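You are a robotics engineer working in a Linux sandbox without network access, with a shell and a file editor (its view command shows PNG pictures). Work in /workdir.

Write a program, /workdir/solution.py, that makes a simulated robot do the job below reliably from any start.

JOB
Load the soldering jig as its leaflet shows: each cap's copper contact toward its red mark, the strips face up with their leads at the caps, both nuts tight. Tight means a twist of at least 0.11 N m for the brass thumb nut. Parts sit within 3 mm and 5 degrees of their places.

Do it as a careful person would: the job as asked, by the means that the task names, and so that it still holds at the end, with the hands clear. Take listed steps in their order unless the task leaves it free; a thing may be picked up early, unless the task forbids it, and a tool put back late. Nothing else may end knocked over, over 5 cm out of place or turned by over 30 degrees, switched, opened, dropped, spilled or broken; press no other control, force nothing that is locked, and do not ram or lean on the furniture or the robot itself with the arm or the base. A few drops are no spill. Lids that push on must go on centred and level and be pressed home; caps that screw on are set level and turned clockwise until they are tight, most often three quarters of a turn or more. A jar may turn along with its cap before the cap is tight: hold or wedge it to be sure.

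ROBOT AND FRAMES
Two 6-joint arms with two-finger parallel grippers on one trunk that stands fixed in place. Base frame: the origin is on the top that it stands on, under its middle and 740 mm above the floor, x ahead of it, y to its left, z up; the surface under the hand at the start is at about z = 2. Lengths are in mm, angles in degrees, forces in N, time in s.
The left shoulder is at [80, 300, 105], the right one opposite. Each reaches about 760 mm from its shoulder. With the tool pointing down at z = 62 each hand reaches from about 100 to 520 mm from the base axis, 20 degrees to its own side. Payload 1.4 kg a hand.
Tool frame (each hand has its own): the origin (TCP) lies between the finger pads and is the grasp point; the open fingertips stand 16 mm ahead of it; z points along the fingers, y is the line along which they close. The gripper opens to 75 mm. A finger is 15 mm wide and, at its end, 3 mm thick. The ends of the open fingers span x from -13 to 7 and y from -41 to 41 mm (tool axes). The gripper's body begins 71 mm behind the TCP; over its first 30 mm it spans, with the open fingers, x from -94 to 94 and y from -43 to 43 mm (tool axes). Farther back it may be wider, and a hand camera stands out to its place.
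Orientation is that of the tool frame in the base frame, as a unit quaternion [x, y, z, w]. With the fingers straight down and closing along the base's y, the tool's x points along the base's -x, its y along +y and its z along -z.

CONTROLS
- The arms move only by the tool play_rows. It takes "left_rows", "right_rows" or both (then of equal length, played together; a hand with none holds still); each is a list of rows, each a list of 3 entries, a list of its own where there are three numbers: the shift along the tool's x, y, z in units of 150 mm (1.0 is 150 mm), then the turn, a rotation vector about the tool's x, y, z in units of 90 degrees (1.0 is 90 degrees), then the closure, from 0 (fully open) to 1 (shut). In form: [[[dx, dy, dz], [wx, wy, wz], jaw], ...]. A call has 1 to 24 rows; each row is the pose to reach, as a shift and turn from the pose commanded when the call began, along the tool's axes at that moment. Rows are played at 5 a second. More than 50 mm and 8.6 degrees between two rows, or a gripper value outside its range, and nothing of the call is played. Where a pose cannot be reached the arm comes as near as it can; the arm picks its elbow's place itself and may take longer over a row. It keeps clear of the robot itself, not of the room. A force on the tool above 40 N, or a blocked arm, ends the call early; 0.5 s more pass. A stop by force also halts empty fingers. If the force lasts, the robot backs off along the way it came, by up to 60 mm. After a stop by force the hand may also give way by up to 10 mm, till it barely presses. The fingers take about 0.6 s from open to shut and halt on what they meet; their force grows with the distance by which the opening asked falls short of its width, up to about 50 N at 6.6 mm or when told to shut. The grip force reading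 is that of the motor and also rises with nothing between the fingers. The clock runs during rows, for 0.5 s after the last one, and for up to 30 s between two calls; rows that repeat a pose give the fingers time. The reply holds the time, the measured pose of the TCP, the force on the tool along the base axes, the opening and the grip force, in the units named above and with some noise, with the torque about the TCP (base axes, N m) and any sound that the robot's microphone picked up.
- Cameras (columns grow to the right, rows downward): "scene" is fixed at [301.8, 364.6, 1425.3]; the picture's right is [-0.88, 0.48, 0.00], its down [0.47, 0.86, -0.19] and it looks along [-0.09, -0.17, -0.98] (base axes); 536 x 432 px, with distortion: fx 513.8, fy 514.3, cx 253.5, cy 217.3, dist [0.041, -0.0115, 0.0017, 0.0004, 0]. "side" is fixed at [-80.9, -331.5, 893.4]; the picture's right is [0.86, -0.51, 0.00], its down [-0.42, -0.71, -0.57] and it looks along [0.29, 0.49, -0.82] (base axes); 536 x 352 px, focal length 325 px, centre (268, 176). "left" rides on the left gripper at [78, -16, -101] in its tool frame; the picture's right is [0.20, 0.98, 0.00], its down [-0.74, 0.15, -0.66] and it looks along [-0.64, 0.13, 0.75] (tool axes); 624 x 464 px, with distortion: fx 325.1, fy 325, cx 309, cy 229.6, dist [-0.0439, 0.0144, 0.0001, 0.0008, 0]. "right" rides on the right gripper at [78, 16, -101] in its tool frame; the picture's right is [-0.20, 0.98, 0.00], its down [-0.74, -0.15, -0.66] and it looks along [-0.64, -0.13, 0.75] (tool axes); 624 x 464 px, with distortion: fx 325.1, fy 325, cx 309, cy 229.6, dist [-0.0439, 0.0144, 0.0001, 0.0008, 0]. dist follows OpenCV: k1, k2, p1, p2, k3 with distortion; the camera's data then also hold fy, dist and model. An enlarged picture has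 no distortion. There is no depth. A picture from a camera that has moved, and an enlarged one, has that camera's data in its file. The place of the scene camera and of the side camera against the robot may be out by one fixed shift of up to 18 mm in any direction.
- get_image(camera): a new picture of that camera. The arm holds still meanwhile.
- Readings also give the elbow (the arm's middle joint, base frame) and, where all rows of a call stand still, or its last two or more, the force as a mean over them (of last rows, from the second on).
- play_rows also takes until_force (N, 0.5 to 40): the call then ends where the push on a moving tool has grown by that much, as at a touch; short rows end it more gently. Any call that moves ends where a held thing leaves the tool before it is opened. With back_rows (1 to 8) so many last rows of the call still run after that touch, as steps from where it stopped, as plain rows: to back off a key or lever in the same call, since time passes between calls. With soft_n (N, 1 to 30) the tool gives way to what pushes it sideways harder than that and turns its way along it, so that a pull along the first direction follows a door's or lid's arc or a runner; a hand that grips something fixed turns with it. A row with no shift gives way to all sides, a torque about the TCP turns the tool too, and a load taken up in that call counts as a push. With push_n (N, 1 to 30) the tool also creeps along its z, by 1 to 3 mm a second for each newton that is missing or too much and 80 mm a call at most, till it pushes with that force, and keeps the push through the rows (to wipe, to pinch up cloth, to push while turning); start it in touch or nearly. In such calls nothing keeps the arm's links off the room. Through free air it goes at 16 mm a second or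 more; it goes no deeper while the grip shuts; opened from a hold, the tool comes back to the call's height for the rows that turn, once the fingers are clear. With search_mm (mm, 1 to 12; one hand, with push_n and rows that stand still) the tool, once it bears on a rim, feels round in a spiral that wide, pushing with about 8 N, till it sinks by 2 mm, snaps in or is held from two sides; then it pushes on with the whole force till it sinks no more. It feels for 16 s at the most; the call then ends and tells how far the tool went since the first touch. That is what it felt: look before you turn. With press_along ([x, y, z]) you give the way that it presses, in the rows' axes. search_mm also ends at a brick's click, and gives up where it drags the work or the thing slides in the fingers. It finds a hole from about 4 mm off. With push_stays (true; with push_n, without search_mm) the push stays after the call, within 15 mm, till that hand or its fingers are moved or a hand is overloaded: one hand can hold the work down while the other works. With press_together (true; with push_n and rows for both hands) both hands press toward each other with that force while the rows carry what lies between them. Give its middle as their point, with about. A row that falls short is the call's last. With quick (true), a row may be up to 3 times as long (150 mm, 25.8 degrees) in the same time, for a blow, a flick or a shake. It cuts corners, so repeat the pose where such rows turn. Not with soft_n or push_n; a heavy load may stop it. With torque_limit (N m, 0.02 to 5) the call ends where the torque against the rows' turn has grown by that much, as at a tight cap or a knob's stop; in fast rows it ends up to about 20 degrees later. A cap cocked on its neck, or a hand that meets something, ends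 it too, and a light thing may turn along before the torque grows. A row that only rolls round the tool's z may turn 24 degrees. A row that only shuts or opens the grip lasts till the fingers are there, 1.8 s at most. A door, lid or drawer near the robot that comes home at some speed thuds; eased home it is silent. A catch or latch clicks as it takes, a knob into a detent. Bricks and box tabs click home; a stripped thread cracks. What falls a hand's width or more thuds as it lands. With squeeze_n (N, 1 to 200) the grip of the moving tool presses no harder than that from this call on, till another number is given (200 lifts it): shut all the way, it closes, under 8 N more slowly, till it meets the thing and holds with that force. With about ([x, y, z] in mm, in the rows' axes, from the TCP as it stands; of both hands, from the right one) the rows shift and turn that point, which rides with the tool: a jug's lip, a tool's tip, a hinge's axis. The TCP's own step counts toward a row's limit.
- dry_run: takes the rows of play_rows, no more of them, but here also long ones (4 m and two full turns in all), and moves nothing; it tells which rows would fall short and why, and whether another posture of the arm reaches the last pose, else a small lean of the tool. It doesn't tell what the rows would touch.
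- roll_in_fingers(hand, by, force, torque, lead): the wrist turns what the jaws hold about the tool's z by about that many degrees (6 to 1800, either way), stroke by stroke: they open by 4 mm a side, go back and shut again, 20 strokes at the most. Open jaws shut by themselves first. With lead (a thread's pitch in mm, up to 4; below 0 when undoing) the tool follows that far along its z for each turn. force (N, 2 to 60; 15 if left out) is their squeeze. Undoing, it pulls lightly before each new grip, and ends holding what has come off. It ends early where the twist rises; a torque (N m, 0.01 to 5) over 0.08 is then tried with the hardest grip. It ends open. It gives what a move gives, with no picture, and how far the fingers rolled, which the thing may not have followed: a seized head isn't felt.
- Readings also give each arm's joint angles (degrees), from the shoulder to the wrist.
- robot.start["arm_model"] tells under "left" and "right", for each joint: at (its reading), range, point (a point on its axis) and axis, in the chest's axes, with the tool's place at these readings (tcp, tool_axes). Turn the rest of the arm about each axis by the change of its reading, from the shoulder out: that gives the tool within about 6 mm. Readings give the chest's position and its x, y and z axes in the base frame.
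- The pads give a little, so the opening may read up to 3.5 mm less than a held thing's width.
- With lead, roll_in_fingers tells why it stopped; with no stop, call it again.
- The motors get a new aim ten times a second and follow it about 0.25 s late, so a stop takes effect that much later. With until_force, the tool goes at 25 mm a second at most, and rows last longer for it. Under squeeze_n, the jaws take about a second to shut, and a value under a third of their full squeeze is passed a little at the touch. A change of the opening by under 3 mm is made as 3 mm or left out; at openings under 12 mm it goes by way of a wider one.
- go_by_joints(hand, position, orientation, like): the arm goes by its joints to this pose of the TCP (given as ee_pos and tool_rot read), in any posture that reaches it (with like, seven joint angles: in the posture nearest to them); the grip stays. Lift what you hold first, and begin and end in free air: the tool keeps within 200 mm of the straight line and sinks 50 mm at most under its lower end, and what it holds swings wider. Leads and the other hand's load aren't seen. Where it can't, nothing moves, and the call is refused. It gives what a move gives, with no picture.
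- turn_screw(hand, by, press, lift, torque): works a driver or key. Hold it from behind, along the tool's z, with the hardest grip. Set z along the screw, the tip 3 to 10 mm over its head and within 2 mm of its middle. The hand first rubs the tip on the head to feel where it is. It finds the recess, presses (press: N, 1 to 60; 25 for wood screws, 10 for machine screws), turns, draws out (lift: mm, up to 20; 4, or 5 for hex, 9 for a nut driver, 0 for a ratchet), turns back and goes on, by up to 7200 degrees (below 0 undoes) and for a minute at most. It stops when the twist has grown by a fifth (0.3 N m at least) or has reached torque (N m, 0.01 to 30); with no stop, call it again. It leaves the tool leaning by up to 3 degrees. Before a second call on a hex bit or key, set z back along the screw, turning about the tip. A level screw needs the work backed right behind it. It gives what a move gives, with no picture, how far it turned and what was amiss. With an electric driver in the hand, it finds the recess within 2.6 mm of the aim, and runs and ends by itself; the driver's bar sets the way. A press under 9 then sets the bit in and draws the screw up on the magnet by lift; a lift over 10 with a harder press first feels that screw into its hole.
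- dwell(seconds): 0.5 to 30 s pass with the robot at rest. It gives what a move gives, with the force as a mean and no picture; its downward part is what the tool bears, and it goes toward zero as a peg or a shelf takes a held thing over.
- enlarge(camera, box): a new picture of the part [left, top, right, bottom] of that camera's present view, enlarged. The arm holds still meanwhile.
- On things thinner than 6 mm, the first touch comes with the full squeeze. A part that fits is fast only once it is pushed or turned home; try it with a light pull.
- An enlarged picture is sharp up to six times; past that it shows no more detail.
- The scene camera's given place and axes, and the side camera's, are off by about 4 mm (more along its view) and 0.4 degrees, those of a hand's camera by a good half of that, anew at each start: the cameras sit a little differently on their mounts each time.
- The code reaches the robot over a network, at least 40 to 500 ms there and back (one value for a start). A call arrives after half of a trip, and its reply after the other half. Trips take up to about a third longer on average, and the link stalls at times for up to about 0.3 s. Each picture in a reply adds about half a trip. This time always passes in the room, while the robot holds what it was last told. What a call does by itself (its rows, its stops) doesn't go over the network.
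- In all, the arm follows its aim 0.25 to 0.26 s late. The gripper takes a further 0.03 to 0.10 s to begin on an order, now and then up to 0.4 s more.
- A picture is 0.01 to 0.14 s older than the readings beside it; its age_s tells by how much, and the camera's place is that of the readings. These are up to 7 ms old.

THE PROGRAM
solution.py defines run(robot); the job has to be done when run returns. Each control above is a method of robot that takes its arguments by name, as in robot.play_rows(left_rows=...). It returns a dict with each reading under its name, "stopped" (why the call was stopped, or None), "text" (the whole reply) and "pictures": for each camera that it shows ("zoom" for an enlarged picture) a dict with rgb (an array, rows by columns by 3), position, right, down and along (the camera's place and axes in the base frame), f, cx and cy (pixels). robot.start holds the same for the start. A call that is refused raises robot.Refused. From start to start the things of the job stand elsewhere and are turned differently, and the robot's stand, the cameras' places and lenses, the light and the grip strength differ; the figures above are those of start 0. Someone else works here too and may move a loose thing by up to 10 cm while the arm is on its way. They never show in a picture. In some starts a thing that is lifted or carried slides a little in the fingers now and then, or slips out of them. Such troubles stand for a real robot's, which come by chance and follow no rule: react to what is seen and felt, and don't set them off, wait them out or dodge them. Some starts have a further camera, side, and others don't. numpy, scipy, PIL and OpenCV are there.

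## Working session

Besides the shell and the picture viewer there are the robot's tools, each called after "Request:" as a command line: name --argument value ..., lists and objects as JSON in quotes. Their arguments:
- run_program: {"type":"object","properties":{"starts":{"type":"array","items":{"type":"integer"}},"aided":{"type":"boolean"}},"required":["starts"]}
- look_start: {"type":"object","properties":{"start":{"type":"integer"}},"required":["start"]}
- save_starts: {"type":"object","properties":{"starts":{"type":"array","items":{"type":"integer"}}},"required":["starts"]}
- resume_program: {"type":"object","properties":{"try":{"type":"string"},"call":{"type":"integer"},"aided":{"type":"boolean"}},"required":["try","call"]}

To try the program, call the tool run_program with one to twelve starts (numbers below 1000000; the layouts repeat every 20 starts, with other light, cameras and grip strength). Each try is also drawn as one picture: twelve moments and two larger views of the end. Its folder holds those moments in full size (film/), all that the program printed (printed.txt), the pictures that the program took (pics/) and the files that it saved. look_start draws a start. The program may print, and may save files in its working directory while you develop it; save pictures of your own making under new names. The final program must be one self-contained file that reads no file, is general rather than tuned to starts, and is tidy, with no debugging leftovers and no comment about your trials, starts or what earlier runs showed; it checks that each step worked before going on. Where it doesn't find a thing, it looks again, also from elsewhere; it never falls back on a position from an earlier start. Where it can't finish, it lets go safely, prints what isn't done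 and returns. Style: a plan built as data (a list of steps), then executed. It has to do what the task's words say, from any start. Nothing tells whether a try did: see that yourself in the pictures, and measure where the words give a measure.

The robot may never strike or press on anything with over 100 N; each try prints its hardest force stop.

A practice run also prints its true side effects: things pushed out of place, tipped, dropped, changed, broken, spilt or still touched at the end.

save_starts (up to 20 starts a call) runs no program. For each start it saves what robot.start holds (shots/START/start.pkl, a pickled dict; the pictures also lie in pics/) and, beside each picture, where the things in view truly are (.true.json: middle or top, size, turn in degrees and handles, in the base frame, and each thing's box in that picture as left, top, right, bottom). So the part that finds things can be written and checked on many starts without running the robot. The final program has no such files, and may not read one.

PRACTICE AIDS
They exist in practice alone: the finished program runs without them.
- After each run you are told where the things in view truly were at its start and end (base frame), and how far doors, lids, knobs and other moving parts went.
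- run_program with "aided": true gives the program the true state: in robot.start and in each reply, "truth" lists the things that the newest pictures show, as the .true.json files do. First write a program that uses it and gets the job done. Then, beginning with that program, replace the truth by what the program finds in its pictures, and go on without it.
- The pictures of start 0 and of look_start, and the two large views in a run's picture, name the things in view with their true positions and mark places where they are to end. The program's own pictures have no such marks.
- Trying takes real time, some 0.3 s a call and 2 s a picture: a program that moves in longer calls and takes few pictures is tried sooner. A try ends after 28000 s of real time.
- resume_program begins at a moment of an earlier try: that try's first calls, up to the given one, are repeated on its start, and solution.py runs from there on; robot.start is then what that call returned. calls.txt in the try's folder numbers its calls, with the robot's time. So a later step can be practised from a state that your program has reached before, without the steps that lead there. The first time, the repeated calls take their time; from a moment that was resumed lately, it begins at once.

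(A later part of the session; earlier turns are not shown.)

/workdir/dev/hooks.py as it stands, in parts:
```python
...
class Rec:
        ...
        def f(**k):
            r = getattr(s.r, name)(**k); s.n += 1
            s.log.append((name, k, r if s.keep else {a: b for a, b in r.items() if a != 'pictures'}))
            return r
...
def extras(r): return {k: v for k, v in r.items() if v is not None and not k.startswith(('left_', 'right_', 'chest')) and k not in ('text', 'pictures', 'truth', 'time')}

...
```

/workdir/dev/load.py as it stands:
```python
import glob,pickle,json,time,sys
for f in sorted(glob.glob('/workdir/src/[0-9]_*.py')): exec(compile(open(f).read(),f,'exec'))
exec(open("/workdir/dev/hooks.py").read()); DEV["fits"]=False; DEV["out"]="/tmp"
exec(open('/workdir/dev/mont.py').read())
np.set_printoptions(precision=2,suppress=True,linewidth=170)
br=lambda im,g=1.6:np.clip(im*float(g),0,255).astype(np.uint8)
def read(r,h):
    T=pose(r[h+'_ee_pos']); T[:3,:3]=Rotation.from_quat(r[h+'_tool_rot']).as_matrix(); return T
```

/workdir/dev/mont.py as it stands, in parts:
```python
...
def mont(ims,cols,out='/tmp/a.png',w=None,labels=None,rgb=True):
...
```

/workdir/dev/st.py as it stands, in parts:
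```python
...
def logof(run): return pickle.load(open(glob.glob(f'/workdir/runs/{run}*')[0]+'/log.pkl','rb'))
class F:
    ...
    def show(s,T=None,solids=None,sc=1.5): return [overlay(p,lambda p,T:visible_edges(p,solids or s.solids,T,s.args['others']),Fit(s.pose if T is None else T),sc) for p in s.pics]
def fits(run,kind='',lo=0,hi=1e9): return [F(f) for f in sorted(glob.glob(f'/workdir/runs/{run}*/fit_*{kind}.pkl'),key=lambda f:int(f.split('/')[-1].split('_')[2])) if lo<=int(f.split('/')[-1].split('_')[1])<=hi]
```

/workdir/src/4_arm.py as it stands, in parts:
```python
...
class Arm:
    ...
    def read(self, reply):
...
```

```bash
cd /workdir; cat > /tmp/v.py <<'EOF'
exec(open('dev/st.py').read())
fs=fits('026_start0','STRIP',430,470)
print([f.n for f in fs])
mont([f.show(sc=1)[0] for f in fs]+[fs[2].show(sc=1)[1],fs[1].show(sc=1)[1]],3,w=520)
L=logof('026_start0')
for i in (387,388,389): print(i,L[i][2]['right_joint angles'],extras(L[i][2]))
EOF
OPENBLAS_NUM_THREADS=1 python3 /tmp/v.py
```

```text
[440, 443, 454, 468]
387 [63.8, 49.5, 0.0, 51.9, 71.4, 104.7, 62.6] {"right joints allow a turn about the tool's z of": [50.0, -190.0]}
388 [65.8, 65.1, 0.0, 24.6, 88.9, 110.7, 62.5] {'stopped': 'stopped in row 5 (right hand): the force on the tool passed its limit at 56 N (the readings are from after the stop); the commanded pose is now the measured one', 'right hand out of reach, approached as far as the arm can': 'row 5 (row 5: joint 4 at its end (1 is at the shoulder); short by 37.0 mm and 2.0 degrees)', "right joints allow a turn about the tool's z of": [50.0, 0.0], 'stops so far': '1, the hardest at 56 N', 'stopped in row 5 (right hand)': 'the force on the tool passed its limit at 56 N (the readings are from after the stop); the commanded pose is now the measured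 one'}
389 [66.2, 65.4, 0.0, 24.3, 89.0, 111.6, 62.2] {'stopped': 'stopped in row 4 (right hand): the force on the tool passed its limit at 48 N (the readings are from after the stop); the commanded pose is now the measured one', "right joints allow a turn about the tool's z of": [50.0, 0.0], 'stops so far': '2, the hardest at 56 N', 'stopped in row 4 (right hand)': 'the force on the tool passed its limit at 48 N (the readings are from after the stop); the commanded pose is now the measured one'}
```

View /tmp/a.png

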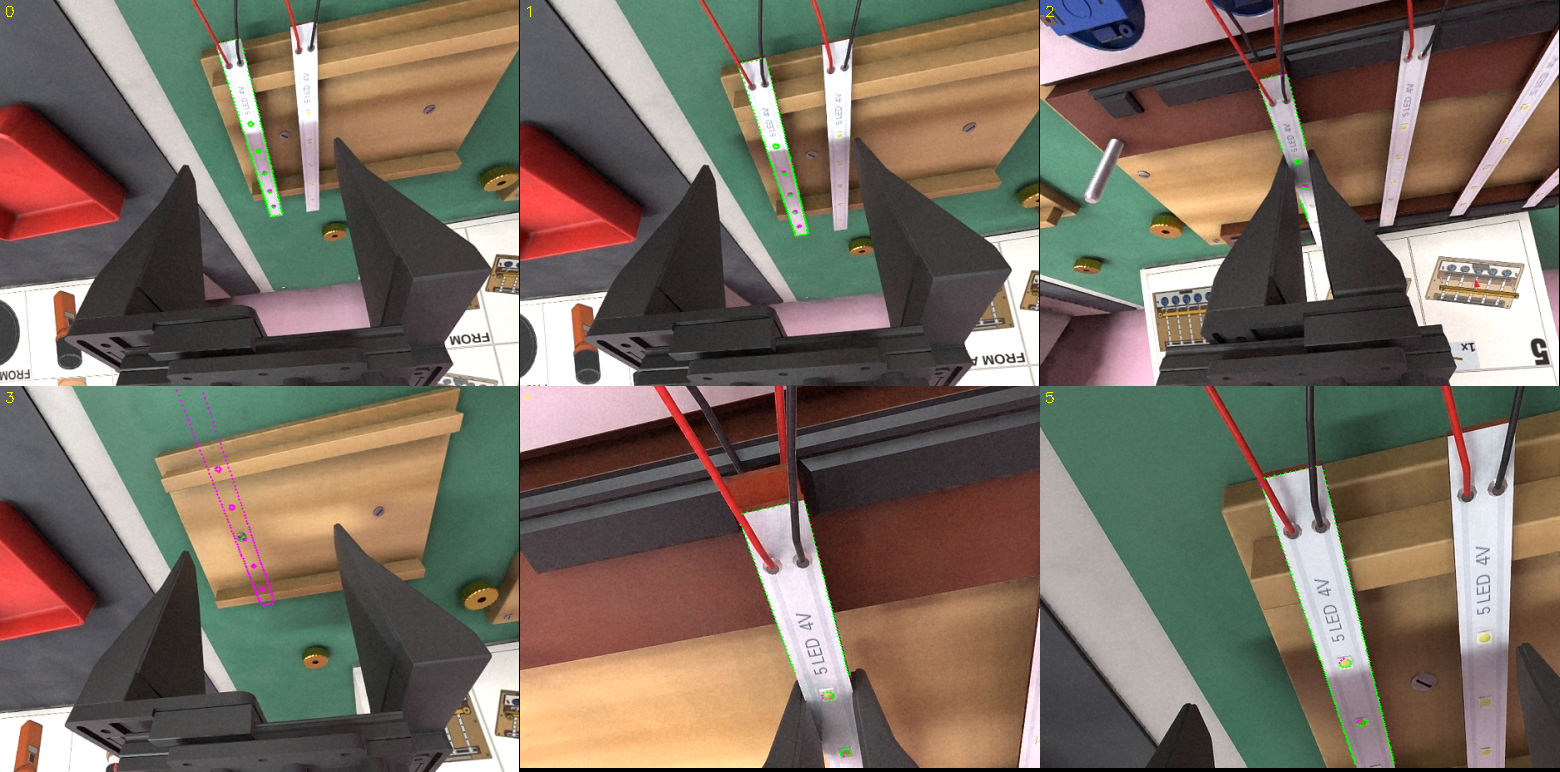

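```bash
cd /workdir && wc -l src/*.py dev/*.py && cat src/1_geom.py src/2_shapes.py
```

```text
    73 src/1_geom.py
   103 src/2_shapes.py
   319 src/3_vision.py
   293 src/4_arm.py
   241 src/5_parts.py
   152 src/6_plan.py
   305 src/7_skills.py
   108 src/8_run.py
    21 dev/ba.py
    89 dev/base.py
    18 dev/cal0.py
    16 dev/e1.py
    18 dev/e2.py
    31 dev/e3.py
    20 dev/e4.py
     7 dev/e5.py
    15 dev/fake.py
   113 dev/fit0.py
    13 dev/full.py
    94 dev/hooks.py
    12 dev/jig0.py
     8 dev/l6.py
     8 dev/load.py
    23 dev/mont.py
    36 dev/plantest.py
    19 dev/st.py
     6 dev/sub.py
    20 dev/vis0.py
    15 dev/x1.py
    25 dev/x2.py
    25 dev/x3.py
    14 dev/x4.py
    27 dev/x5.py
    30 dev/x6.py
    16 dev/x7.py
  2333 total
"""Load the soldering jig: caps, keeper plate, strips, pressure bar and nuts.

The scene camera gives the layout. Each arm calibrates itself on the jig with its own
camera, and every part is measured again before it is taken, while it is held and after
it is let go. Lengths are in mm, angles in degrees, poses are 4 x 4 matrices.
"""
import functools
import itertools
import math
from dataclasses import dataclass

import cv2
import numpy as np
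from numpy.linalg import inv, norm
from scipy.optimize import least_squares
from scipy.spatial.transform import Rotation


class Trouble(Exception):
    """A step did not go as planned."""


class Stopped(Trouble):
    """The robot ended a move early."""


# ---------------------------------------------------------------------------- geometry

def pose(shift=(0, 0, 0), turn=(0, 0, 0)):
    T = np.eye(4)
    T[:3, :3] = cv2.Rodrigues(np.radians(np.asarray(turn, float)))[0]
    T[:3, 3] = shift
    return T


def flat(x=0, y=0, z=0, yaw=0):
    return pose((x, y, z), (0, 0, yaw))


def raised(T, height):
    return flat(z=height) @ T


def turn_of(T):
    return np.degrees(Rotation.from_matrix(T[:3, :3]).as_rotvec())


def yaw_of(T):
    return math.degrees(math.atan2(T[1, 0], T[0, 0]))


def tilt_of(T):
    return math.degrees(math.acos(min(1, T[2, 2])))


def levelled(T):
    return flat(*T[:3, 3], yaw_of(T))


def apply(T, points):
    return np.asarray(points, float) @ T[:3, :3].T + T[:3, 3]


def unit(v):
    return v / (norm(v, axis=-1, keepdims=True) + 1e-9)


def hand_pose(tip, yaw=0, pitch=0, lean=0):
    """Fingers down, camera toward -x before the yaw; a positive pitch lowers the camera."""
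    return (flat(*tip, yaw) @ pose(turn=(0, -pitch, 0)) @ pose(turn=(lean, 0, 0))
            @ np.diag([-1., 1, -1, 1]))


# ------------------------------------------------------------------------------ shapes

COLOURS = dict(
    mat=(58, 85, 65), table=(135, 120, 115), wood=(144, 102, 61), rail=(80, 45, 34),
    red=(155, 35, 29), black=(39, 35, 34), steel=(160, 135, 132), blue=(36, 68, 135),
    copper=(115, 62, 48), navy=(22, 44, 92), white=(195, 180, 178), led=(190, 170, 80),
    yellow=(180, 125, 32), brass=(170, 105, 42), knurl=(55, 62, 18), hole=(35, 28, 12),
    paper=(190, 180, 170))
LOG_COLOURS = {name: np.log(np.array(rgb) + 12.) for name, rgb in COLOURS.items()}


@dataclass
class Solid:
    """An upright box (half sizes) or cylinder (radius), perhaps with round holes."""
    colour: str
    centre: tuple
    half: tuple
    radius: float
    z: tuple
    holes: tuple = ()
    sharp: bool = True      # whether its outline is good for measuring


def box(colour, x, y, z, **more):
    return Solid(colour, (sum(x) / 2, sum(y) / 2), (abs(x[1] - x[0]) / 2, abs(y[1] - y[0]) / 2),
                 0, z, **more)


def disc(colour, x, y, radius, z, **more):
    return Solid(colour, (x, y), (0, 0), radius, z, **more)


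def span(half, middle=0):
    return middle - half, middle + half


def footprint(solids):
    """Length and width of a model's main body."""
    return 2 * (np.array(solids[0].half) + solids[0].radius)


# The jig's origin is on the table under its middle pocket; the red marks are toward -x.
LANES = (104, 52, 0, -52, -104)
MAT_TOP, BOARD_TOP, RACK_TOP, RAIL_TOP, PIN_TOP, STUD_TOP = 2, 14, 24, 25, 33, 57.7
BAR_TOP, THREAD_TOP, THREAD_LEAD = 40.6, 46.2, 1.
PIN_Y, STUD_X, STUD_Y = 138, 54, 135
TEETH = np.reshape([124.1, *(y + s * 5.5 for y in LANES for s in (1, -1)), -124.1], (-1, 2))
JIG = [
    box("wood", (-39.8, 201.5), span(159.8), (MAT_TOP, BOARD_TOP)),
    box("rail", (-29.2, 25), span(150), (BOARD_TOP, 16.4), holes=[(0, y, 21.35) for y in LANES]),
    box("rail", (25, 63.8), span(146), (BOARD_TOP, RAIL_TOP)),
    box("rail", (164.2, 185.8), span(132), (BOARD_TOP, RAIL_TOP)),
    box("black", (28.4, 29.6), span(124.1), (RAIL_TOP, 27.7)),
    box("black", (180.4, 183.9), span(124.1), (RAIL_TOP, 27.7)),
    box("paper", (189, 199), span(100), (BOARD_TOP, 14.1), sharp=False),
    *(box("black", x, y, (RAIL_TOP, 27)) for x in ((29.6, 40), (168, 180.4)) for y in TEETH),
    *(box("red", (-37.1, -31.1), span(5, y), (BOARD_TOP, 14.1)) for y in LANES),
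    *(disc("steel", 0, s * PIN_Y, 2.5, (16.4, PIN_TOP), sharp=False) for s in (1, -1)),
    *(disc("steel", STUD_X, s * STUD_Y, 3, (RAIL_TOP, STUD_TOP), sharp=False) for s in (1, -1))]

# Each part has its origin in its underside and, in its seat, the axes of the jig.
CAP = [
    disc("blue", 0, 0, 20.9, (0, 1.7)),
    disc("blue", 0, 0, 19.9, (1.7, 3.5)),
    box("navy", span(6.3), span(13), (1.7, 12.25), sharp=False),
    box("blue", span(6.3), span(13), (12.25, 12.3)),
    disc("navy", 0, 0, 17.8, (3.5, 3.55), sharp=False),
    box("copper", (-14.5, -9.6), span(6.1), (3.9, 4.2)),
    box("steel", (13.8, 14.5), (-8.2, .7), (4, 4.3)),
    *(box("copper", (s * .1, s * 3), (-s * 9.35, -s * 13.3), (12.3, 12.35)) for s in (1, -1))]
PLATE = [
    box("steel", (-36, 22), span(148), (0, 1.5),
        holes=[(0, y, 17.35) for y in LANES] + [(0, s * PIN_Y, 3.55) for s in (1, -1)]),
    box("black", (-34.2, -24.2), span(29.6), (1.5, 21.5))]
STRIP = [
    box("white", span(75), span(5.32), (1.55, 1.6)),
    *(disc("led", x, 0, 1.3, (2.2, 2.3)) for x in (-30, -8, 14, 36, 58)),
    box("red", (-100, -76), (-8, -5), (3, 4), sharp=False),
    box("black", (-100, -76), (5, 8), (3, 4), sharp=False)]
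BAR = [
    box("yellow", span(7), span(147), (0, 14)),
    *(disc("hole", 0, s * STUD_Y, 3.6, (14, 14.05)) for s in (1, -1))]
NUT = [
    disc("knurl", 0, 0, 12.7, (0, 12.9), sharp=False),
    disc("brass", 0, 0, 12.6, (12.9, 13)),
    disc("hole", 0, 0, 3.2, (13, 13.05))]
HELD_NUT = [disc("hole", 0, 0, 12.8, (4, 12.6))]      # its top mirrors the gripper
RACK = [
    box("wood", (-64, 57), span(80), (MAT_TOP, 8)),
    *(box("wood", span(4, x), span(76), (8, RACK_TOP)) for x in (-51, 45))]

# A leaflet stands like a tent; its origin is the middle of its front foot.
LEAFLET_WIDTH, LEAFLET_DEPTH, LEAFLET_HEIGHT, LEAFLET_RIDGE = 420, 193, 265, 135
LEAFLET = [box("paper", (LEAFLET_RIDGE * i / 12 - 8, LEAFLET_DEPTH + 8), span(LEAFLET_WIDTH / 2 + 10),
               (0, LEAFLET_HEIGHT * (i + 1) / 12 + 5)) for i in range(12)]
# The robot's own feet and post, and the neighbouring work places to either side of the jig.
ROBOT = [disc("black", 0, 0, 50, (0, 900)), *(disc("black", 60, s * 300, 55, (0, 170)) for s in (1, -1))]
NEIGHBOURS = [box("black", (220, 500), (490, 900), (0, 110)),
              box("black", (-15, 500), (-500, -900), (0, 40)),
              box("black", (10, 500), (-680, -900), (0, 170)),
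              box("black", (240, 500), (-490, -900), (0, 275))]
```

```bash
cd /workdir && cat src/3_vision.py
```

```text
# ------------------------------------------------------------------------------ vision

def colour_evidence(log, colour):
    """From 0 where the colour surely is not to 1 where it is; shade counts less than hue."""
    change = log - LOG_COLOURS[colour].astype(np.float32)
    light = change.mean(-1)
    return np.exp(-(((change - light[..., None]) ** 2).sum(-1) / .25 ** 2 + (light / .45) ** 2) / 2)


class Picture:
    """An image with its camera's pose; `hidden` marks the pixels that the gripper covers."""

    def __init__(self, data):
        self.rgb = np.asarray(data["rgb"])
        self.pose = np.eye(4)
        axes = np.column_stack([data["right"], data["down"], data["along"]])
        self.pose[:3, :3] = Rotation.from_matrix(axes).as_matrix()
        self.pose[:3, 3] = data["position"]
        self.focal = np.array([data["f"], data.get("fy", data["f"])])
        self.middle = np.array([data["cx"], data["cy"]])
        self.dist = data.get("dist", np.zeros(5))
        self.size = np.array(self.rgb.shape[1::-1])
        self.hidden = np.zeros(self.rgb.shape[:2], np.uint8)
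        self.log = np.log(cv2.GaussianBlur(self.rgb.astype(np.float32), (0, 0), .6) + 12)
        coarse = self.log[::4, ::4]
        red, green, blue = coarse.transpose(2, 0, 1)
        mat = coarse[(green > red + .12) & (green > blue + .03)]
        self.cast = np.float32(np.median(mat, 0) - LOG_COLOURS["mat"] if len(mat) > 100 else 0)

    @property
    def eye(self):
        return self.pose[:3, 3]

    def depth(self, points):
        return (points - self.eye) @ self.pose[:3, 2]

    def project(self, points):
        d = (points - self.eye) @ self.pose[:3, :3]
        x, y = (d[..., i] / np.maximum(d[..., 2], 1e-3) for i in (0, 1))
        k1, k2, p1, p2, k3 = self.dist
        r = np.minimum(x * x + y * y, 2.5)
        g = 1 + r * (k1 + r * (k2 + r * k3))
        return self.middle + self.focal * np.stack(
            [x * g + 2 * p1 * x * y + p2 * (r + 2 * x * x),
             y * g + p1 * (r + 2 * y * y) + 2 * p2 * x * y], -1)

    def shows(self, points):
        uv = self.project(points)
        inside = ((uv > 3) & (uv < self.size - 4)).all(-1) & (self.depth(points) > 20)
        u, v = uv[inside].astype(int).T
        inside[inside] = self.hidden[v, u] == 0
        return inside

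    def cover(self, cloud):
        """Hide what lies behind these balls (x, y, z, radius)."""
        radii = (cloud[:, 3] + 8) * self.focal[0] / self.depth(cloud[:, :3])
        for (u, v), radius in zip(self.project(cloud[:, :3]), radii):
            cv2.circle(self.hidden, (int(u), int(v)), int(radius), 1, -1)

    def box_around(self, points):
        """A box to enlarge, in the picture's own proportions, that holds these points."""
        uv = self.project(np.asarray(points, float))
        half = self.size / 2 * np.clip((np.ptp(uv, axis=0) / self.size).max(), 1 / 6, 1)
        middle = np.clip((uv.min(0) + uv.max(0)) / 2, half, self.size - half)
        return [int(v) for v in (*(middle - half), *(middle + half))]

    def sample(self, image, uv):
        uv = uv.astype(np.float32)
        return cv2.remap(image, uv[..., 0], uv[..., 1], cv2.INTER_LINEAR,
                         borderMode=cv2.BORDER_REPLICATE)


def ray_hits(solid, eye, rays):
    """How far along each ray the solid is met (infinity for a miss)."""
    def slab(i, low, high):
        step = np.where(abs(rays[:, i]) < 1e-9, 1e-9, rays[:, i])
        a, b = (low - eye[i]) / step, (high - eye[i]) / step
        return np.minimum(a, b), np.maximum(a, b)

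    def tube(x, y, radius):
        e = eye[:2] - (x, y)
        a, b = (rays[:, :2] ** 2).sum(1) + 1e-12, rays[:, :2] @ e
        root = np.sqrt(np.maximum(b * b - a * (e @ e - radius ** 2), 0))
        return (-b - root) / a, (-b + root) / a

    spans = [slab(2, *solid.z)]
    if solid.radius:
        spans.append(tube(*solid.centre, solid.radius))
    else:
        spans += [slab(i, *span(solid.half[i], solid.centre[i])) for i in (0, 1)]
    near, far = np.max([s[0] for s in spans], 0), np.min([s[1] for s in spans], 0)
    for hole in solid.holes:
        a, b = tube(*hole)
        near = np.where((a < near) & (near < b), b, near)
    return np.where((near < far) & (near > 0), near, np.inf)


def first_hits(bodies, eye, rays):
    """Index and distance of the first solid on each ray; the last index is the ground."""
    reach = [ray_hits(solid, apply(inv(T), eye), rays @ T[:3, :3])
             for solids, T in bodies for solid in solids] + [np.full(len(rays), 1e6)]
    return np.argmin(reach, 0), np.min(reach, 0)


def outline(solid, eye, step):
    """Points on the solid's outline as seen from the eye, with their outward normals."""
    points, normals = [], []
    if not solid.radius:
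        for n in np.array([(1, 0), (0, 1), (-1, 0), (0, -1)]):
            along = n[::-1] * solid.half
            t = np.linspace(-1, 1, max(2, int(2 * norm(along) / step)) + 2)[1:-1, None]
            points.append(solid.centre + n * solid.half + t * along)
            normals.append(np.tile(n, (len(t), 1)))
    rims = [(*solid.centre, solid.radius, 1)] if solid.radius else []
    for x, y, radius, sign in rims + [(*hole, -1) for hole in solid.holes]:
        a = np.linspace(0, 2 * np.pi, max(10, int(6.3 * radius / step)), endpoint=False)
        ring = np.column_stack([np.cos(a), np.sin(a)])
        points.append((x, y) + radius * ring)
        normals.append(sign * ring)
    points, normals = np.vstack(points), np.vstack(normals)
    facing = ((eye[:2] - points) * normals).sum(1) > 0
    return np.c_[points, np.where(facing, *solid.z)], np.c_[normals, np.zeros(len(points))]


@dataclass
class Edges:
    """Edge points of a model in one picture and the changes of colour expected across them."""
    points: np.ndarray      # in the model's frame
    uv: np.ndarray
    normals: np.ndarray     # in the picture, pointing outward
    changes: np.ndarray     # two alternatives, as the ground is mat or table


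def visible_edges(picture, solids, T, others=(), pixels=4):
    eye = apply(inv(T), picture.eye)
    step = pixels * norm(eye) / picture.focal[0]
    parts = [(i, *outline(s, eye, step)) for i, s in enumerate(solids) if s.sharp]
    owner = np.concatenate([np.full(len(p), i) for i, p, _ in parts])
    points, normals = (np.vstack([part[k] for part in parts]) for k in (1, 2))
    shown = picture.shows(apply(T, points))
    owner, points, normals = owner[shown], points[shown], normals[shown]

    world, rays = apply(T, points), apply(T, points) - picture.eye
    tangents = np.cross((0, 0, 1), normals) @ T[:3, :3].T
    outward = unit(np.cross(rays, tangents))
    outward *= np.sign((outward * (normals @ T[:3, :3].T)).sum(1))[:, None]
    uv, depth = picture.project(world), picture.depth(world)
    across = unit(picture.project(world + .1 * tangents) - uv)[:, ::-1] * (1, -1)
    across *= np.sign((across * (picture.project(world + .1 * outward) - uv)).sum(1))[:, None]

    bodies = [(solids, T), *others]
    aside = outward * (1.5 * depth / picture.focal[0])[:, None]
    index, reach = first_hits(bodies, picture.eye, np.vstack([rays - aside, rays + aside]))
    inner, outer = np.split(index, 2)
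    names = [s.colour for body, _ in bodies for s in body]
    tints = np.array([[LOG_COLOURS[n] for n in names + [ground]] for ground in ("mat", "table")])
    changes = (tints[:, outer] - tints[:, inner]).transpose(1, 0, 2)
    good = ((inner == owner) & (norm(changes[:, 0], axis=1) > .1)
            & (np.split(reach, 2)[1] > 1 - 4 / depth))
    return Edges(points[good], uv[good], across[good], unit(changes[good]))


def match_edges(picture, edges, reach):
    """Offset in pixels from each edge point to the edge in the image, and whether one is there."""
    steps = np.arange(-reach - 2, reach + 2.1, .5)
    line = edges.uv[:, None] + steps[:, None] * edges.normals[:, None]
    beside = (edges.normals[:, ::-1] * (1, -1))[:, None]
    profile = sum(picture.sample(picture.log, line + k * beside) for k in (-1.5, 0, 1.5)) / 3
    change = profile[:, 6:] - profile[:, :-6]
    strength = np.einsum("nsc,nkc->nsk", change, edges.changes).max(2)
    peak = strength > .55 * (norm(change, axis=2) + .03)
    peak[:, [0, -1]] = False
    peak[:, 1:-1] &= (strength[:, 1:-1] >= strength[:, :-2]) & (strength[:, 1:-1] > strength[:, 2:])
    score = peak * np.minimum(strength, .35 + .3 * strength) * np.exp(-.6 * (steps[3:-3] / reach) ** 2)
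    rows, best = np.arange(len(score)), score.argmax(1).clip(1, score.shape[1] - 2)
    found = (score[rows, best] > 0) & (strength[rows, best] > .12)

    window = np.exp(profile[rows[:, None], best[:, None] + np.arange(-1, 8)])
    rise = window[:, -1] - window[:, 0]
    share = ((window - window[:, :1]) * rise[:, None]).sum((1, 2)) / ((rise ** 2).sum(1) + 1e-6)
    return steps[best + 3] + np.clip(2.25 - share / 2, -1, 1), found


@dataclass
class Fit:
    pose: np.ndarray
    matched: int = 0
    share: float = 0.

    def good(self, share=.5, count=25):
        return self.share >= share and self.matched >= count


def fit_edges(pictures, edges_of, start, guess, pivot, spread, reaches):
    """The pose near `guess` that lays a model's edges on those in the pictures.

    It is tied to `start` by `spread`, the likely shifts and turns in the axes of `pivot`.
    """
    spread, carried = np.asarray(spread, float), inv(pivot) @ start
    change = inv(pivot) @ guess @ inv(carried)
    x = np.r_[change[:3, 3], turn_of(change)]

    def moved(x):
        return pivot @ pose(x[:3], x[3:]) @ carried

    for reach in reaches:
        pairs, expected = [], 0
        for picture in pictures:
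            edges = edges_of(picture, moved(x))
            if len(edges.uv):
                offset, found = match_edges(picture, edges, reach)
                target = edges.uv + offset[:, None] * edges.normals
                pairs.append((picture, edges.points[found], target[found], edges.normals[found]))
                expected += len(found)
        if not pairs:
            return Fit(start)

        def misses(x):
            return np.concatenate([((p.project(apply(moved(x), X)) - target) * n).sum(1)
                                   for p, X, target, n in pairs])

        for i in range(4):
            r = misses(x)
            J = np.column_stack([(misses(x + 1e-3 * e) - r) / 1e-3 for e in np.eye(6)])
            w = 1 / (1 + (r / max(.5, reach / (3 + 1.5 * i))) ** 2) ** 2
            x = x - np.linalg.solve(J.T @ (J * w[:, None]) + np.diag(spread ** -2),
                                    J.T @ (w * r) + x / spread ** 2)
    scale = np.concatenate([p.focal[0] / p.depth(apply(start, X)) for p, X, _, _ in pairs])
    matched = int((abs(misses(x)) < np.maximum(1.2, .35 * scale)).sum())
    return Fit(moved(x), matched, matched / expected)


def slide_edges(picture, edges_of, poses, reach):
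    """The best of the given poses, and the same shifted by up to `reach` px to fit the picture."""
    smooth = cv2.GaussianBlur(picture.log, (0, 0), 1.3)
    stride = 1 if reach < 16 else 2
    slopes = np.dstack([cv2.copyMakeBorder(cv2.Sobel(smooth, -1, *d) / 8, *[reach] * 4, 0)
                        for d in ((1, 0), (0, 1))])
    best, choice = -np.inf, (poses[0], poses[0])
    for T in poses:
        edges = edges_of(picture, T)
        if not len(edges.uv):
            continue
        weights = np.einsum("nd,nkc->ndck", edges.normals, edges.changes).reshape(-1, 6, 2)
        votes = sum(
            (slopes[v:v + 2 * reach + 1:stride, u:u + 2 * reach + 1:stride] @ w).max(2).clip(-.02, .06)
            for (u, v), w in zip(edges.uv.round().astype(int), weights.astype(np.float32)))
        if votes.max() > best:
            shift = np.array(np.unravel_index(votes.argmax(), votes.shape))[::-1] * stride - reach
            depth = picture.depth(apply(T, edges.points)).mean()
            best, choice = votes.max(), (T, pose(picture.pose[:3, :2] @ (shift * depth / picture.focal)) @ T)
    return choice


def locate(pictures, solids, start, spread, others=(), search=0, turns=(0,), pivot=None,
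           reaches=(5, 3, 2)):
    """Fit a model, first looking `search` mm and the given turns around `start`."""
    def edges_of(picture, T, pixels=4):
        return visible_edges(picture, solids, T, others, pixels)

    first_start = start  #DBG
    guess, pivot = start, start if pivot is None else pivot
    if search:
        first = pictures[0]
        reach = int(search * first.focal[0] / norm(first.eye - start[:3, 3])) + 2
        start, guess = slide_edges(first, lambda p, T: edges_of(p, T, 7),
                                   [pivot @ flat(yaw=a) @ inv(pivot) @ start for a in turns], reach)
    fit = fit_edges(pictures, edges_of, start, guess, pivot, spread, reaches)
    dev_fit(pictures, edges_of, fit, solids, dict(start=first_start, spread=spread, others=others, search=search, turns=turns, pivot=pivot, reaches=reaches))  #DBG
    return fit


class TopView:
    """Pictures laid onto a level plane, with the mat's colour as the reference for the rest."""

    def __init__(self, pictures, frame, corners, height, cell):
        self.frame, self.cell, self.corner = frame, cell, np.array(corners)[:, 0]
        x, y = np.meshgrid(*(np.arange(*ends, cell) for ends in corners))
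        points = apply(frame, np.dstack([x, y, np.full(x.shape, height)]))
        self.log = np.zeros((*x.shape, 3), np.float32)
        self.known = np.zeros(x.shape, bool)
        for picture in pictures:
            shown = picture.shows(points) & ~self.known
            self.log[shown] = (picture.sample(picture.log, picture.project(points)) - picture.cast)[shown]
            self.known |= shown

    def evidence(self, colour):
        return colour_evidence(self.log, colour) * self.known

    def find(self, solids, colours, turns, count):
        """The best (score, pose) where the model's colours show inside and not around it."""
        radius = int((max(norm(np.abs(s.centre) + s.half) + s.radius for s in solids) + 10) / self.cell)
        axis = self.cell * np.arange(-radius, radius + 1)
        grid = np.dstack([*np.meshgrid(axis, axis), np.full((len(axis),) * 2, -1e5)])
        index, _ = first_hits([(solids, np.eye(4))], np.array([0, 0, 1e5]), grid.reshape(-1, 3))
        names = np.array([s.colour for s in solids] + [""])[index].reshape(grid.shape[:2])
        ring = cv2.getStructuringElement(cv2.MORPH_ELLIPSE, (2 * round(7 / self.cell) + 1,) * 2)
        layers = []
        for colour in colours:
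            inside = (names == colour).astype(np.float32)
            around = cv2.dilate(inside, ring) - inside
            layers.append((self.evidence(colour), inside / inside.sum() - around / around.sum()))
        best, yaws = np.full(self.known.shape, -1.), np.zeros(self.known.shape)
        for yaw in turns:
            turn = cv2.getRotationMatrix2D((radius, radius), -float(yaw), 1)
            score = np.mean([cv2.filter2D(image, -1, cv2.warpAffine(mask, turn, mask.shape), borderType=0)
                             for image, mask in layers], 0)
            yaws[score > best] = yaw
            best = np.maximum(best, score)
        found = []
        for _ in range(count):
            row, col = np.unravel_index(best.argmax(), best.shape)
            place = flat(*self.corner + self.cell * np.array([col, row]), 0, yaws[row, col])
            found.append((best[row, col], self.frame @ place))
            body = cv2.boxPoints(((float(col), float(row)), footprint(solids) / self.cell + 4, yaws[row, col]))
            cv2.fillConvexPoly(best, body.round().astype(np.int32), -1)
        return found
```

```bash
cd /workdir && cat src/4_arm.py
```

```text
# -------------------------------------------------------------------------------- arms
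# A hand's frame is the tool frame moved to the fingertips. Joints are counted as azimuth,
# shoulder, elbow, wrist pitch, wrist yaw and roll.

SIDES = dict(left=1, right=-1)
JOINT_LOW = np.array([-148, -88, 25, -88, -88, -118])
JOINT_HIGH = np.array([148, 118, 175, 88, 88, 118])
JOINT_FRICTION = np.array([.07, .22, .12, .45, .45, .45])    # how far a joint trails its aim
JOINT_STIFFNESS = np.array([250, 400, 350, 15, 15, 10])       # N m a radian
SHAKE = np.outer((3, -3, 2.4, -2.4, 1.8, -1.8, 1.2, -1.2, .6, 0), JOINT_FRICTION * (1, 1, -1, -1, 1, 1))
FLEX = .08      # mm a newton that the fingertips give upward without the readings showing it
TIP_AHEAD, FULL_OPENING = 16, 75
LINKS = (((0, 1, 0), (20, 0, 0)), ((0, 1, 0), (0, 0, 264)), ((0, 1, 0), (245, 0, 60)),
         ((0, 0, 1), (74, 0, 0)), ((1, 0, 0), (0, 0, 0)))
WRIST_TO_HAND = pose((166.3 + TIP_AHEAD, 0, -44), (0, 90, 0))

# Cross-sections (z, x range, y range) of a finger, from its pad, and of the parts behind it.
FINGER = ((.4, (-5.8, 5.6), (0, 2.8)), (-11.5, (-16.5, 5.6), (0, 5)), (-25, (-27, 6), (0, 7.6)),
          (-66, (-45, 10), (0, 23)), (-87, (-45, 12), (0, 26)))
PALM = ((-84, (-96, 12), span(72)), (-125, (-96, 12), span(72)))
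WRIST = ((-125, (-96, 12), span(45)), (-190, (-110, 10), span(45)))
FINGER_OUTLINE = np.array([(5.3, 7.2, -24.5), (5.5, 2.6, .3), (4.7, 0, 0), (-5.6, 0, 0), (-16, 0, -11.5)])


def shoulder(side):
    return np.array([60., 300 * SIDES[side], 105])


def link_frames(side, joints):
    frames = [flat(*shoulder(side), joints[0])]
    for (axis, offset), angle in zip(LINKS, joints[1:] - (0, 90, 0, 0, 0)):
        frames.append(frames[-1] @ pose(offset, np.multiply(axis, angle)))
    return frames + [frames[-1] @ WRIST_TO_HAND]


def joints_for(side, hand):
    """Inverse kinematics; out of reach, the elbow comes out straighter than its limit."""
    wrist = hand @ inv(WRIST_TO_HAND)
    centre, along = wrist[:3, 3] - shoulder(side), wrist[:3, 0]
    azimuth = math.atan2(centre[1], centre[0])
    ahead, aside, up = along @ flat(yaw=math.degrees(azimuth))[:3, :3]
    slope = math.atan2(ahead, up) % (2 * math.pi)
    r, h = norm(centre[:2]) - 20 - 74 * math.sin(slope), centre[2] - 74 * math.cos(slope)
    upper, fore = 264, math.hypot(245, 60)
    bend = math.acos(np.clip((r * r + h * h - upper ** 2 - fore ** 2) / (2 * upper * fore), -1, 1))
    lift = math.atan2(r, h) - math.atan2(fore * math.sin(bend), upper + fore * math.cos(bend))
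    elbow = bend + math.atan2(60, 245)
    joints = np.degrees([azimuth, lift, elbow, slope - lift - elbow, math.asin(np.clip(aside, -1, 1)), 0])
    unrolled = link_frames(side, joints)[-1]
    joints[5] = yaw_of(inv(unrolled) @ hand)
    return joints


def spring(side, joints, force):
    """How far the joints must be aimed beyond their place for the fingertips to push so."""
    frames = link_frames(side, joints)
    axes = [(0, 0, 1), *(axis for axis, _ in LINKS)]
    torques = [T[:3, :3] @ axis @ np.cross((frames[-1] - T)[:3, 3], force) for T, axis in zip(frames, axes)]
    return np.degrees(torques / JOINT_STIFFNESS / 1000)


def joint_margin(joints):
    return min((joints - JOINT_LOW).min(), (JOINT_HIGH - joints).min())


def section_corners(sections):
    return np.array([[(x, y, z) for x, y in itertools.product(xs, ys)] for z, xs, ys in sections], float)


def gripper_corners(opening):
    """For either finger and for the palm, the corners of each cross-section."""
    finger = section_corners(FINGER) + (0, opening / 2, 0)
    return [finger, finger * (1, -1, 1), section_corners(PALM)]


def finger_edges(picture, T):
    """The silhouettes of the fully open fingertips."""
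    parts = []
    for sign in (1, -1):
        corners = (FINGER_OUTLINE + (0, FULL_OPENING / 2, 0)) * (1, sign, 1)
        middle = picture.project(apply(T, corners.mean(0)))
        for a, b, count in zip(corners, corners[1:], (14, 3, 8, 8)):
            points = np.linspace(a, b, count + 2)[1:-1]
            uv = picture.project(apply(T, points))
            across = unit(uv[-1] - uv[0])[::-1] * (1, -1)
            parts.append((points, uv, np.tile(across * np.sign(across @ (uv[0] - middle)), (count, 1))))
    points, uv, normals = (np.vstack(column) for column in zip(*parts))
    changes = unit(np.array([LOG_COLOURS[c] - LOG_COLOURS["black"] for c in ("mat", "table")]))
    return Edges(points, uv, normals, np.tile(changes, (len(uv), 1, 1)))


class Calibration:
    """Where a hand truly is for given joint readings, learnt from its sightings of the jig."""
    # base shift and tilt, joint offsets, joint sag under gravity, hand shift and turn
    SPREAD = np.array([12, 12, 6, .3, .3, *[2] * 6, .5, 1, 3, 3, 4, 4, 4, .4, .4, .4])
    NOISE = np.array([.7, .7, .7, .17, .17, .17])

    def __init__(self, side):
        self.side, self.values, self.sightings = side, np.zeros(len(self.SPREAD)), []
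        self.local = np.eye(4)      # what the latest sighting left unexplained

    def terms(self, joints, values):
        upper, fore, hand = np.radians(np.cumsum(joints[1:4]))
        yaw = math.radians(joints[4])
        wrist_load = .22 * math.sin(hand) * math.cos(yaw)
        elbow_load = wrist_load + .55 * math.sin(fore - .2)
        loads = (elbow_load + .8 * math.sin(upper), elbow_load, wrist_load,
                 -.12 * math.cos(hand) * math.sin(yaw))
        base = pose(shoulder(self.side) + values[:3], (*values[3:5], 0)) @ pose(-shoulder(self.side))
        return base, values[5:11] + (0, *values[11:15] * loads, 0), pose(values[15:18], values[18:])

    def predicted(self, joints, values):
        base, offsets, tool = self.terms(joints, values)
        return base @ link_frames(self.side, joints + offsets)[-1] @ tool

    def hand(self, joints):
        return self.predicted(joints, self.values) @ self.local

    def joints(self, hand):
        base, _, tool = self.terms(np.zeros(6), self.values)
        joints = true = joints_for(self.side, inv(base) @ hand @ inv(tool @ self.local))
        for _ in range(2):
            joints = true - self.terms(joints, self.values)[1]
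        return joints

    def learn(self, joints, hand):
        def misses(values):
            changes = [inv(seen) @ self.predicted(q, values) for q, seen in self.sightings]
            return np.r_[np.ravel([np.r_[T[:3, 3], turn_of(T)] / self.NOISE for T in changes]),
                         values / self.SPREAD]

        if all(abs(q - joints).max() > 12 for q, _ in self.sightings):
            self.sightings.append((joints, hand))
            self.values = least_squares(misses, self.values, x_scale=self.SPREAD, max_nfev=4,
                                        loss="soft_l1", f_scale=2).x
        self.local = inv(self.predicted(joints, self.values)) @ hand


class Arm:
    """One arm, moved and read in the world frame."""

    def __init__(self, robot, side):
        self.robot, self.side, self.calibration = robot, side, Calibration(side)
        self.jaw, self.idle, self.bias = 0., 0., np.zeros(6)
        self.read(robot.start)
        self.forget_aim()
        self.mount = self.given_mount = inv(self.reading) @ Picture(robot.start["pictures"][side]).pose

    @property
    def hand(self):
        return self.calibration.hand(self.joints)

    @property
    def unloaded_hand(self):
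        """Where the fingertips are while they bear on something, the arm's give allowed for."""
        return raised(self.hand, FLEX * max(0, self.force[2] - self.idle))

    def read(self, reply):
        tool = pose(reply[f"{self.side}_ee_pos"])
        tool[:3, :3] = Rotation.from_quat(reply[f"{self.side}_tool_rot"]).as_matrix()
        self.reading = tool @ flat(z=TIP_AHEAD)
        self.joints = joints_for(self.side, self.reading)
        self.width = reply[f"{self.side}_gripper_width"]
        self.force = np.array(reply.get(f"{self.side}_mean force", reply[f"{self.side}_contact_force"]))
        self.torque = np.array(reply[f"{self.side}_wrist_torque"])
        self.reply = reply

    def forget_aim(self):
        """After a stop the robot counts further rows from about where the hand is."""
        self.aim, self.aim_known = self.reading, False
        self.target, self.trail = self.joints, np.zeros(6)

    def restore_aim(self):
        """In free air: state the aim outright, so that rows count from a known pose."""
        if not self.aim_known:
            joints = np.clip(self.joints, JOINT_LOW + 1, JOINT_HIGH - 1)
            self.aim = link_frames(self.side, joints)[-1]
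            tool = self.aim @ flat(z=-TIP_AHEAD)
            self.read(self.robot.go_by_joints(
                hand=self.side, position=tool[:3, 3].tolist(), like=self.reply[f"{self.side}_joint angles"],
                orientation=Rotation.from_matrix(tool[:3, :3]).as_quat().tolist()))
            self.aim_known = True

    def play(self, aims, **options):
        """Send poses, as the robot reckons them, as rows."""
        back = flat(z=-TIP_AHEAD)
        for first in range(0, len(aims), 24):
            batch = aims[first:first + 24]
            changes = [inv(self.aim @ back) @ T @ back for T in batch]
            rows = [[(T[:3, 3] / 150).tolist(), (turn_of(T) / 90).tolist(), self.jaw] for T in changes]
            self.read(self.robot.play_rows(**{f"{self.side}_rows": rows}, **options))
            self.aim = batch[-1]
            dev_trace(self, options)  #DBG
            if self.reply["stopped"] or any("out of reach" in key for key in self.reply):
                note("   STOPPED", self.side, self.reply["stopped"], [k for k in self.reply if "reach" in k])  #DBG
                self.forget_aim()
                raise Stopped(f"the {self.side} arm stopped: {self.reply['stopped'] or 'out of reach'}")

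    def follow(self, route, step=35, rest=2, shake=False, **options):
        """Go through joint readings, leading each joint by its friction.

        A shake at the end, which dies away, leaves each joint free of its friction.
        """
        aims, command = [], joints_for(self.side, self.aim)
        for joints in route:
            self.trail = np.clip(self.trail + 5 * (joints - self.target), -JOINT_FRICTION, JOINT_FRICTION)
            goal = np.clip(joints + self.bias + self.trail, JOINT_LOW + .3, JOINT_HIGH - .3)
            aims += self.rows_between(command, goal, step)
            self.target, command = joints, goal
        if shake:
            self.trail = np.zeros(6)
            aims += [link_frames(self.side, self.target + self.bias + swing)[-1] for swing in SHAKE]
        self.play(aims + aims[-1:] * rest, **options)

    def rows_between(self, start, goal, step):
        for count in itertools.count(1):
            aims = [link_frames(self.side, q)[-1] for q in np.linspace(start, goal, count + 1)]
            if all(norm((inv(A) @ B)[:3, 3]) < step and norm(turn_of(inv(A) @ B)) < 7.5
                   for A, B in zip(aims, aims[1:])):
                return aims[1:]

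    def line(self, hand, step=8, **options):
        """Move the fingertips straight to a pose."""
        start = self.hand
        change = inv(start) @ hand
        count = int(max(norm(change[:3, 3]) / step, norm(turn_of(change)) / 5)) + 1
        poses = [start @ pose(change[:3, 3] * t, turn_of(change) * t) for t in np.linspace(0, 1, count + 1)[1:]]
        self.follow([self.calibration.joints(T) for T in poses], **options)

    def press(self, steps, **options):
        """In touch with something: go through (pose, force) pairs."""
        route = [self.calibration.joints(T) for T, _ in steps]
        self.follow([q + spring(self.side, q, force) for q, (_, force) in zip(route, steps)], **options)

    def settle(self, hand, within=1., reach=0, tries=3):
        """Move to a pose until the fingertips, and points `reach` mm from them, are that near."""
        for _ in range(tries):
            self.line(hand, rest=1, shake=True)
            self.bias = np.clip(self.bias + .3 * (self.target - self.joints), -1, 1)
            change = inv(hand) @ self.hand
            note("      settle", self.hand[:3, 3] - hand[:3, 3], turn_of(change), level=2)  #DBG
            if norm(change[:3, 3]) + reach * math.radians(norm(turn_of(change))) < within:
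                break

    def touch_down(self, depth, step=1.2):
        """Lower the hand until it bears on something; its pose at first touch, or None."""
        start, self.idle = self.calibration.hand(self.target), self.force[2]
        for drop in np.arange(step, depth + step, step):
            self.follow([self.calibration.joints(raised(start, -drop))], rest=3)
            note("      down", drop, self.hand[2, 3] - start[2, 3] + drop, self.force, level=2)  #DBG
            if self.force[2] - self.idle > 5:
                return self.unloaded_hand
        return None

    def set_opening(self, width, squeeze=200):
        self.jaw = float(np.clip(1 - width / FULL_OPENING, 0, 1))
        self.play([self.aim] * (2 if width else 5), squeeze_n=squeeze)

    def adopt(self, data):
        """A picture from this hand's camera, placed in the world and with the gripper masked."""
        picture = Picture(data)
        self.joints = joints_for(self.side, picture.pose @ inv(self.given_mount))
        picture.pose = self.mount
        for corners in gripper_corners(self.width):
            for near, far in zip(corners, corners[1:]):
                hull = cv2.convexHull(picture.project(np.vstack([near, far])).round().astype(np.int32))
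                cv2.fillConvexPoly(picture.hidden, hull, 1)
        picture.hidden = cv2.dilate(picture.hidden, np.ones((7, 7), np.uint8))
        picture.pose = self.hand @ self.mount
        return picture

    def look(self):
        return self.adopt(self.robot.get_image(camera=self.side)["pictures"][self.side])

    def look_closer(self, picture, points):
        box = picture.box_around(points)
        return self.adopt(self.robot.enlarge(camera=self.side, box=box)["pictures"]["zoom"])

    def find_fingertips(self):
        """Correct the camera's place on the hand by where it sees the open fingers."""
        wide = self.look()
        hand = self.hand
        close = self.look_closer(wide, apply(hand, [(0, -56, -25), (0, 56, -25), (0, 0, 8)]))
        wide.pose = close.pose = hand @ self.mount
        fit = Fit(slide_edges(wide, finger_edges, [hand], 16)[1])
        for picture in (wide, close):
            fit = fit_edges([picture], finger_edges, hand, fit.pose, hand, (3, 3, 3, .01, .01, .01), (5, 3))
        note("fingertips", self.side, (inv(hand) @ fit.pose)[:3, 3], fit.share)  #DBG
        if fit.good(.6):
            self.mount = inv(fit.pose) @ close.pose
        return fit.good(.6)
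```

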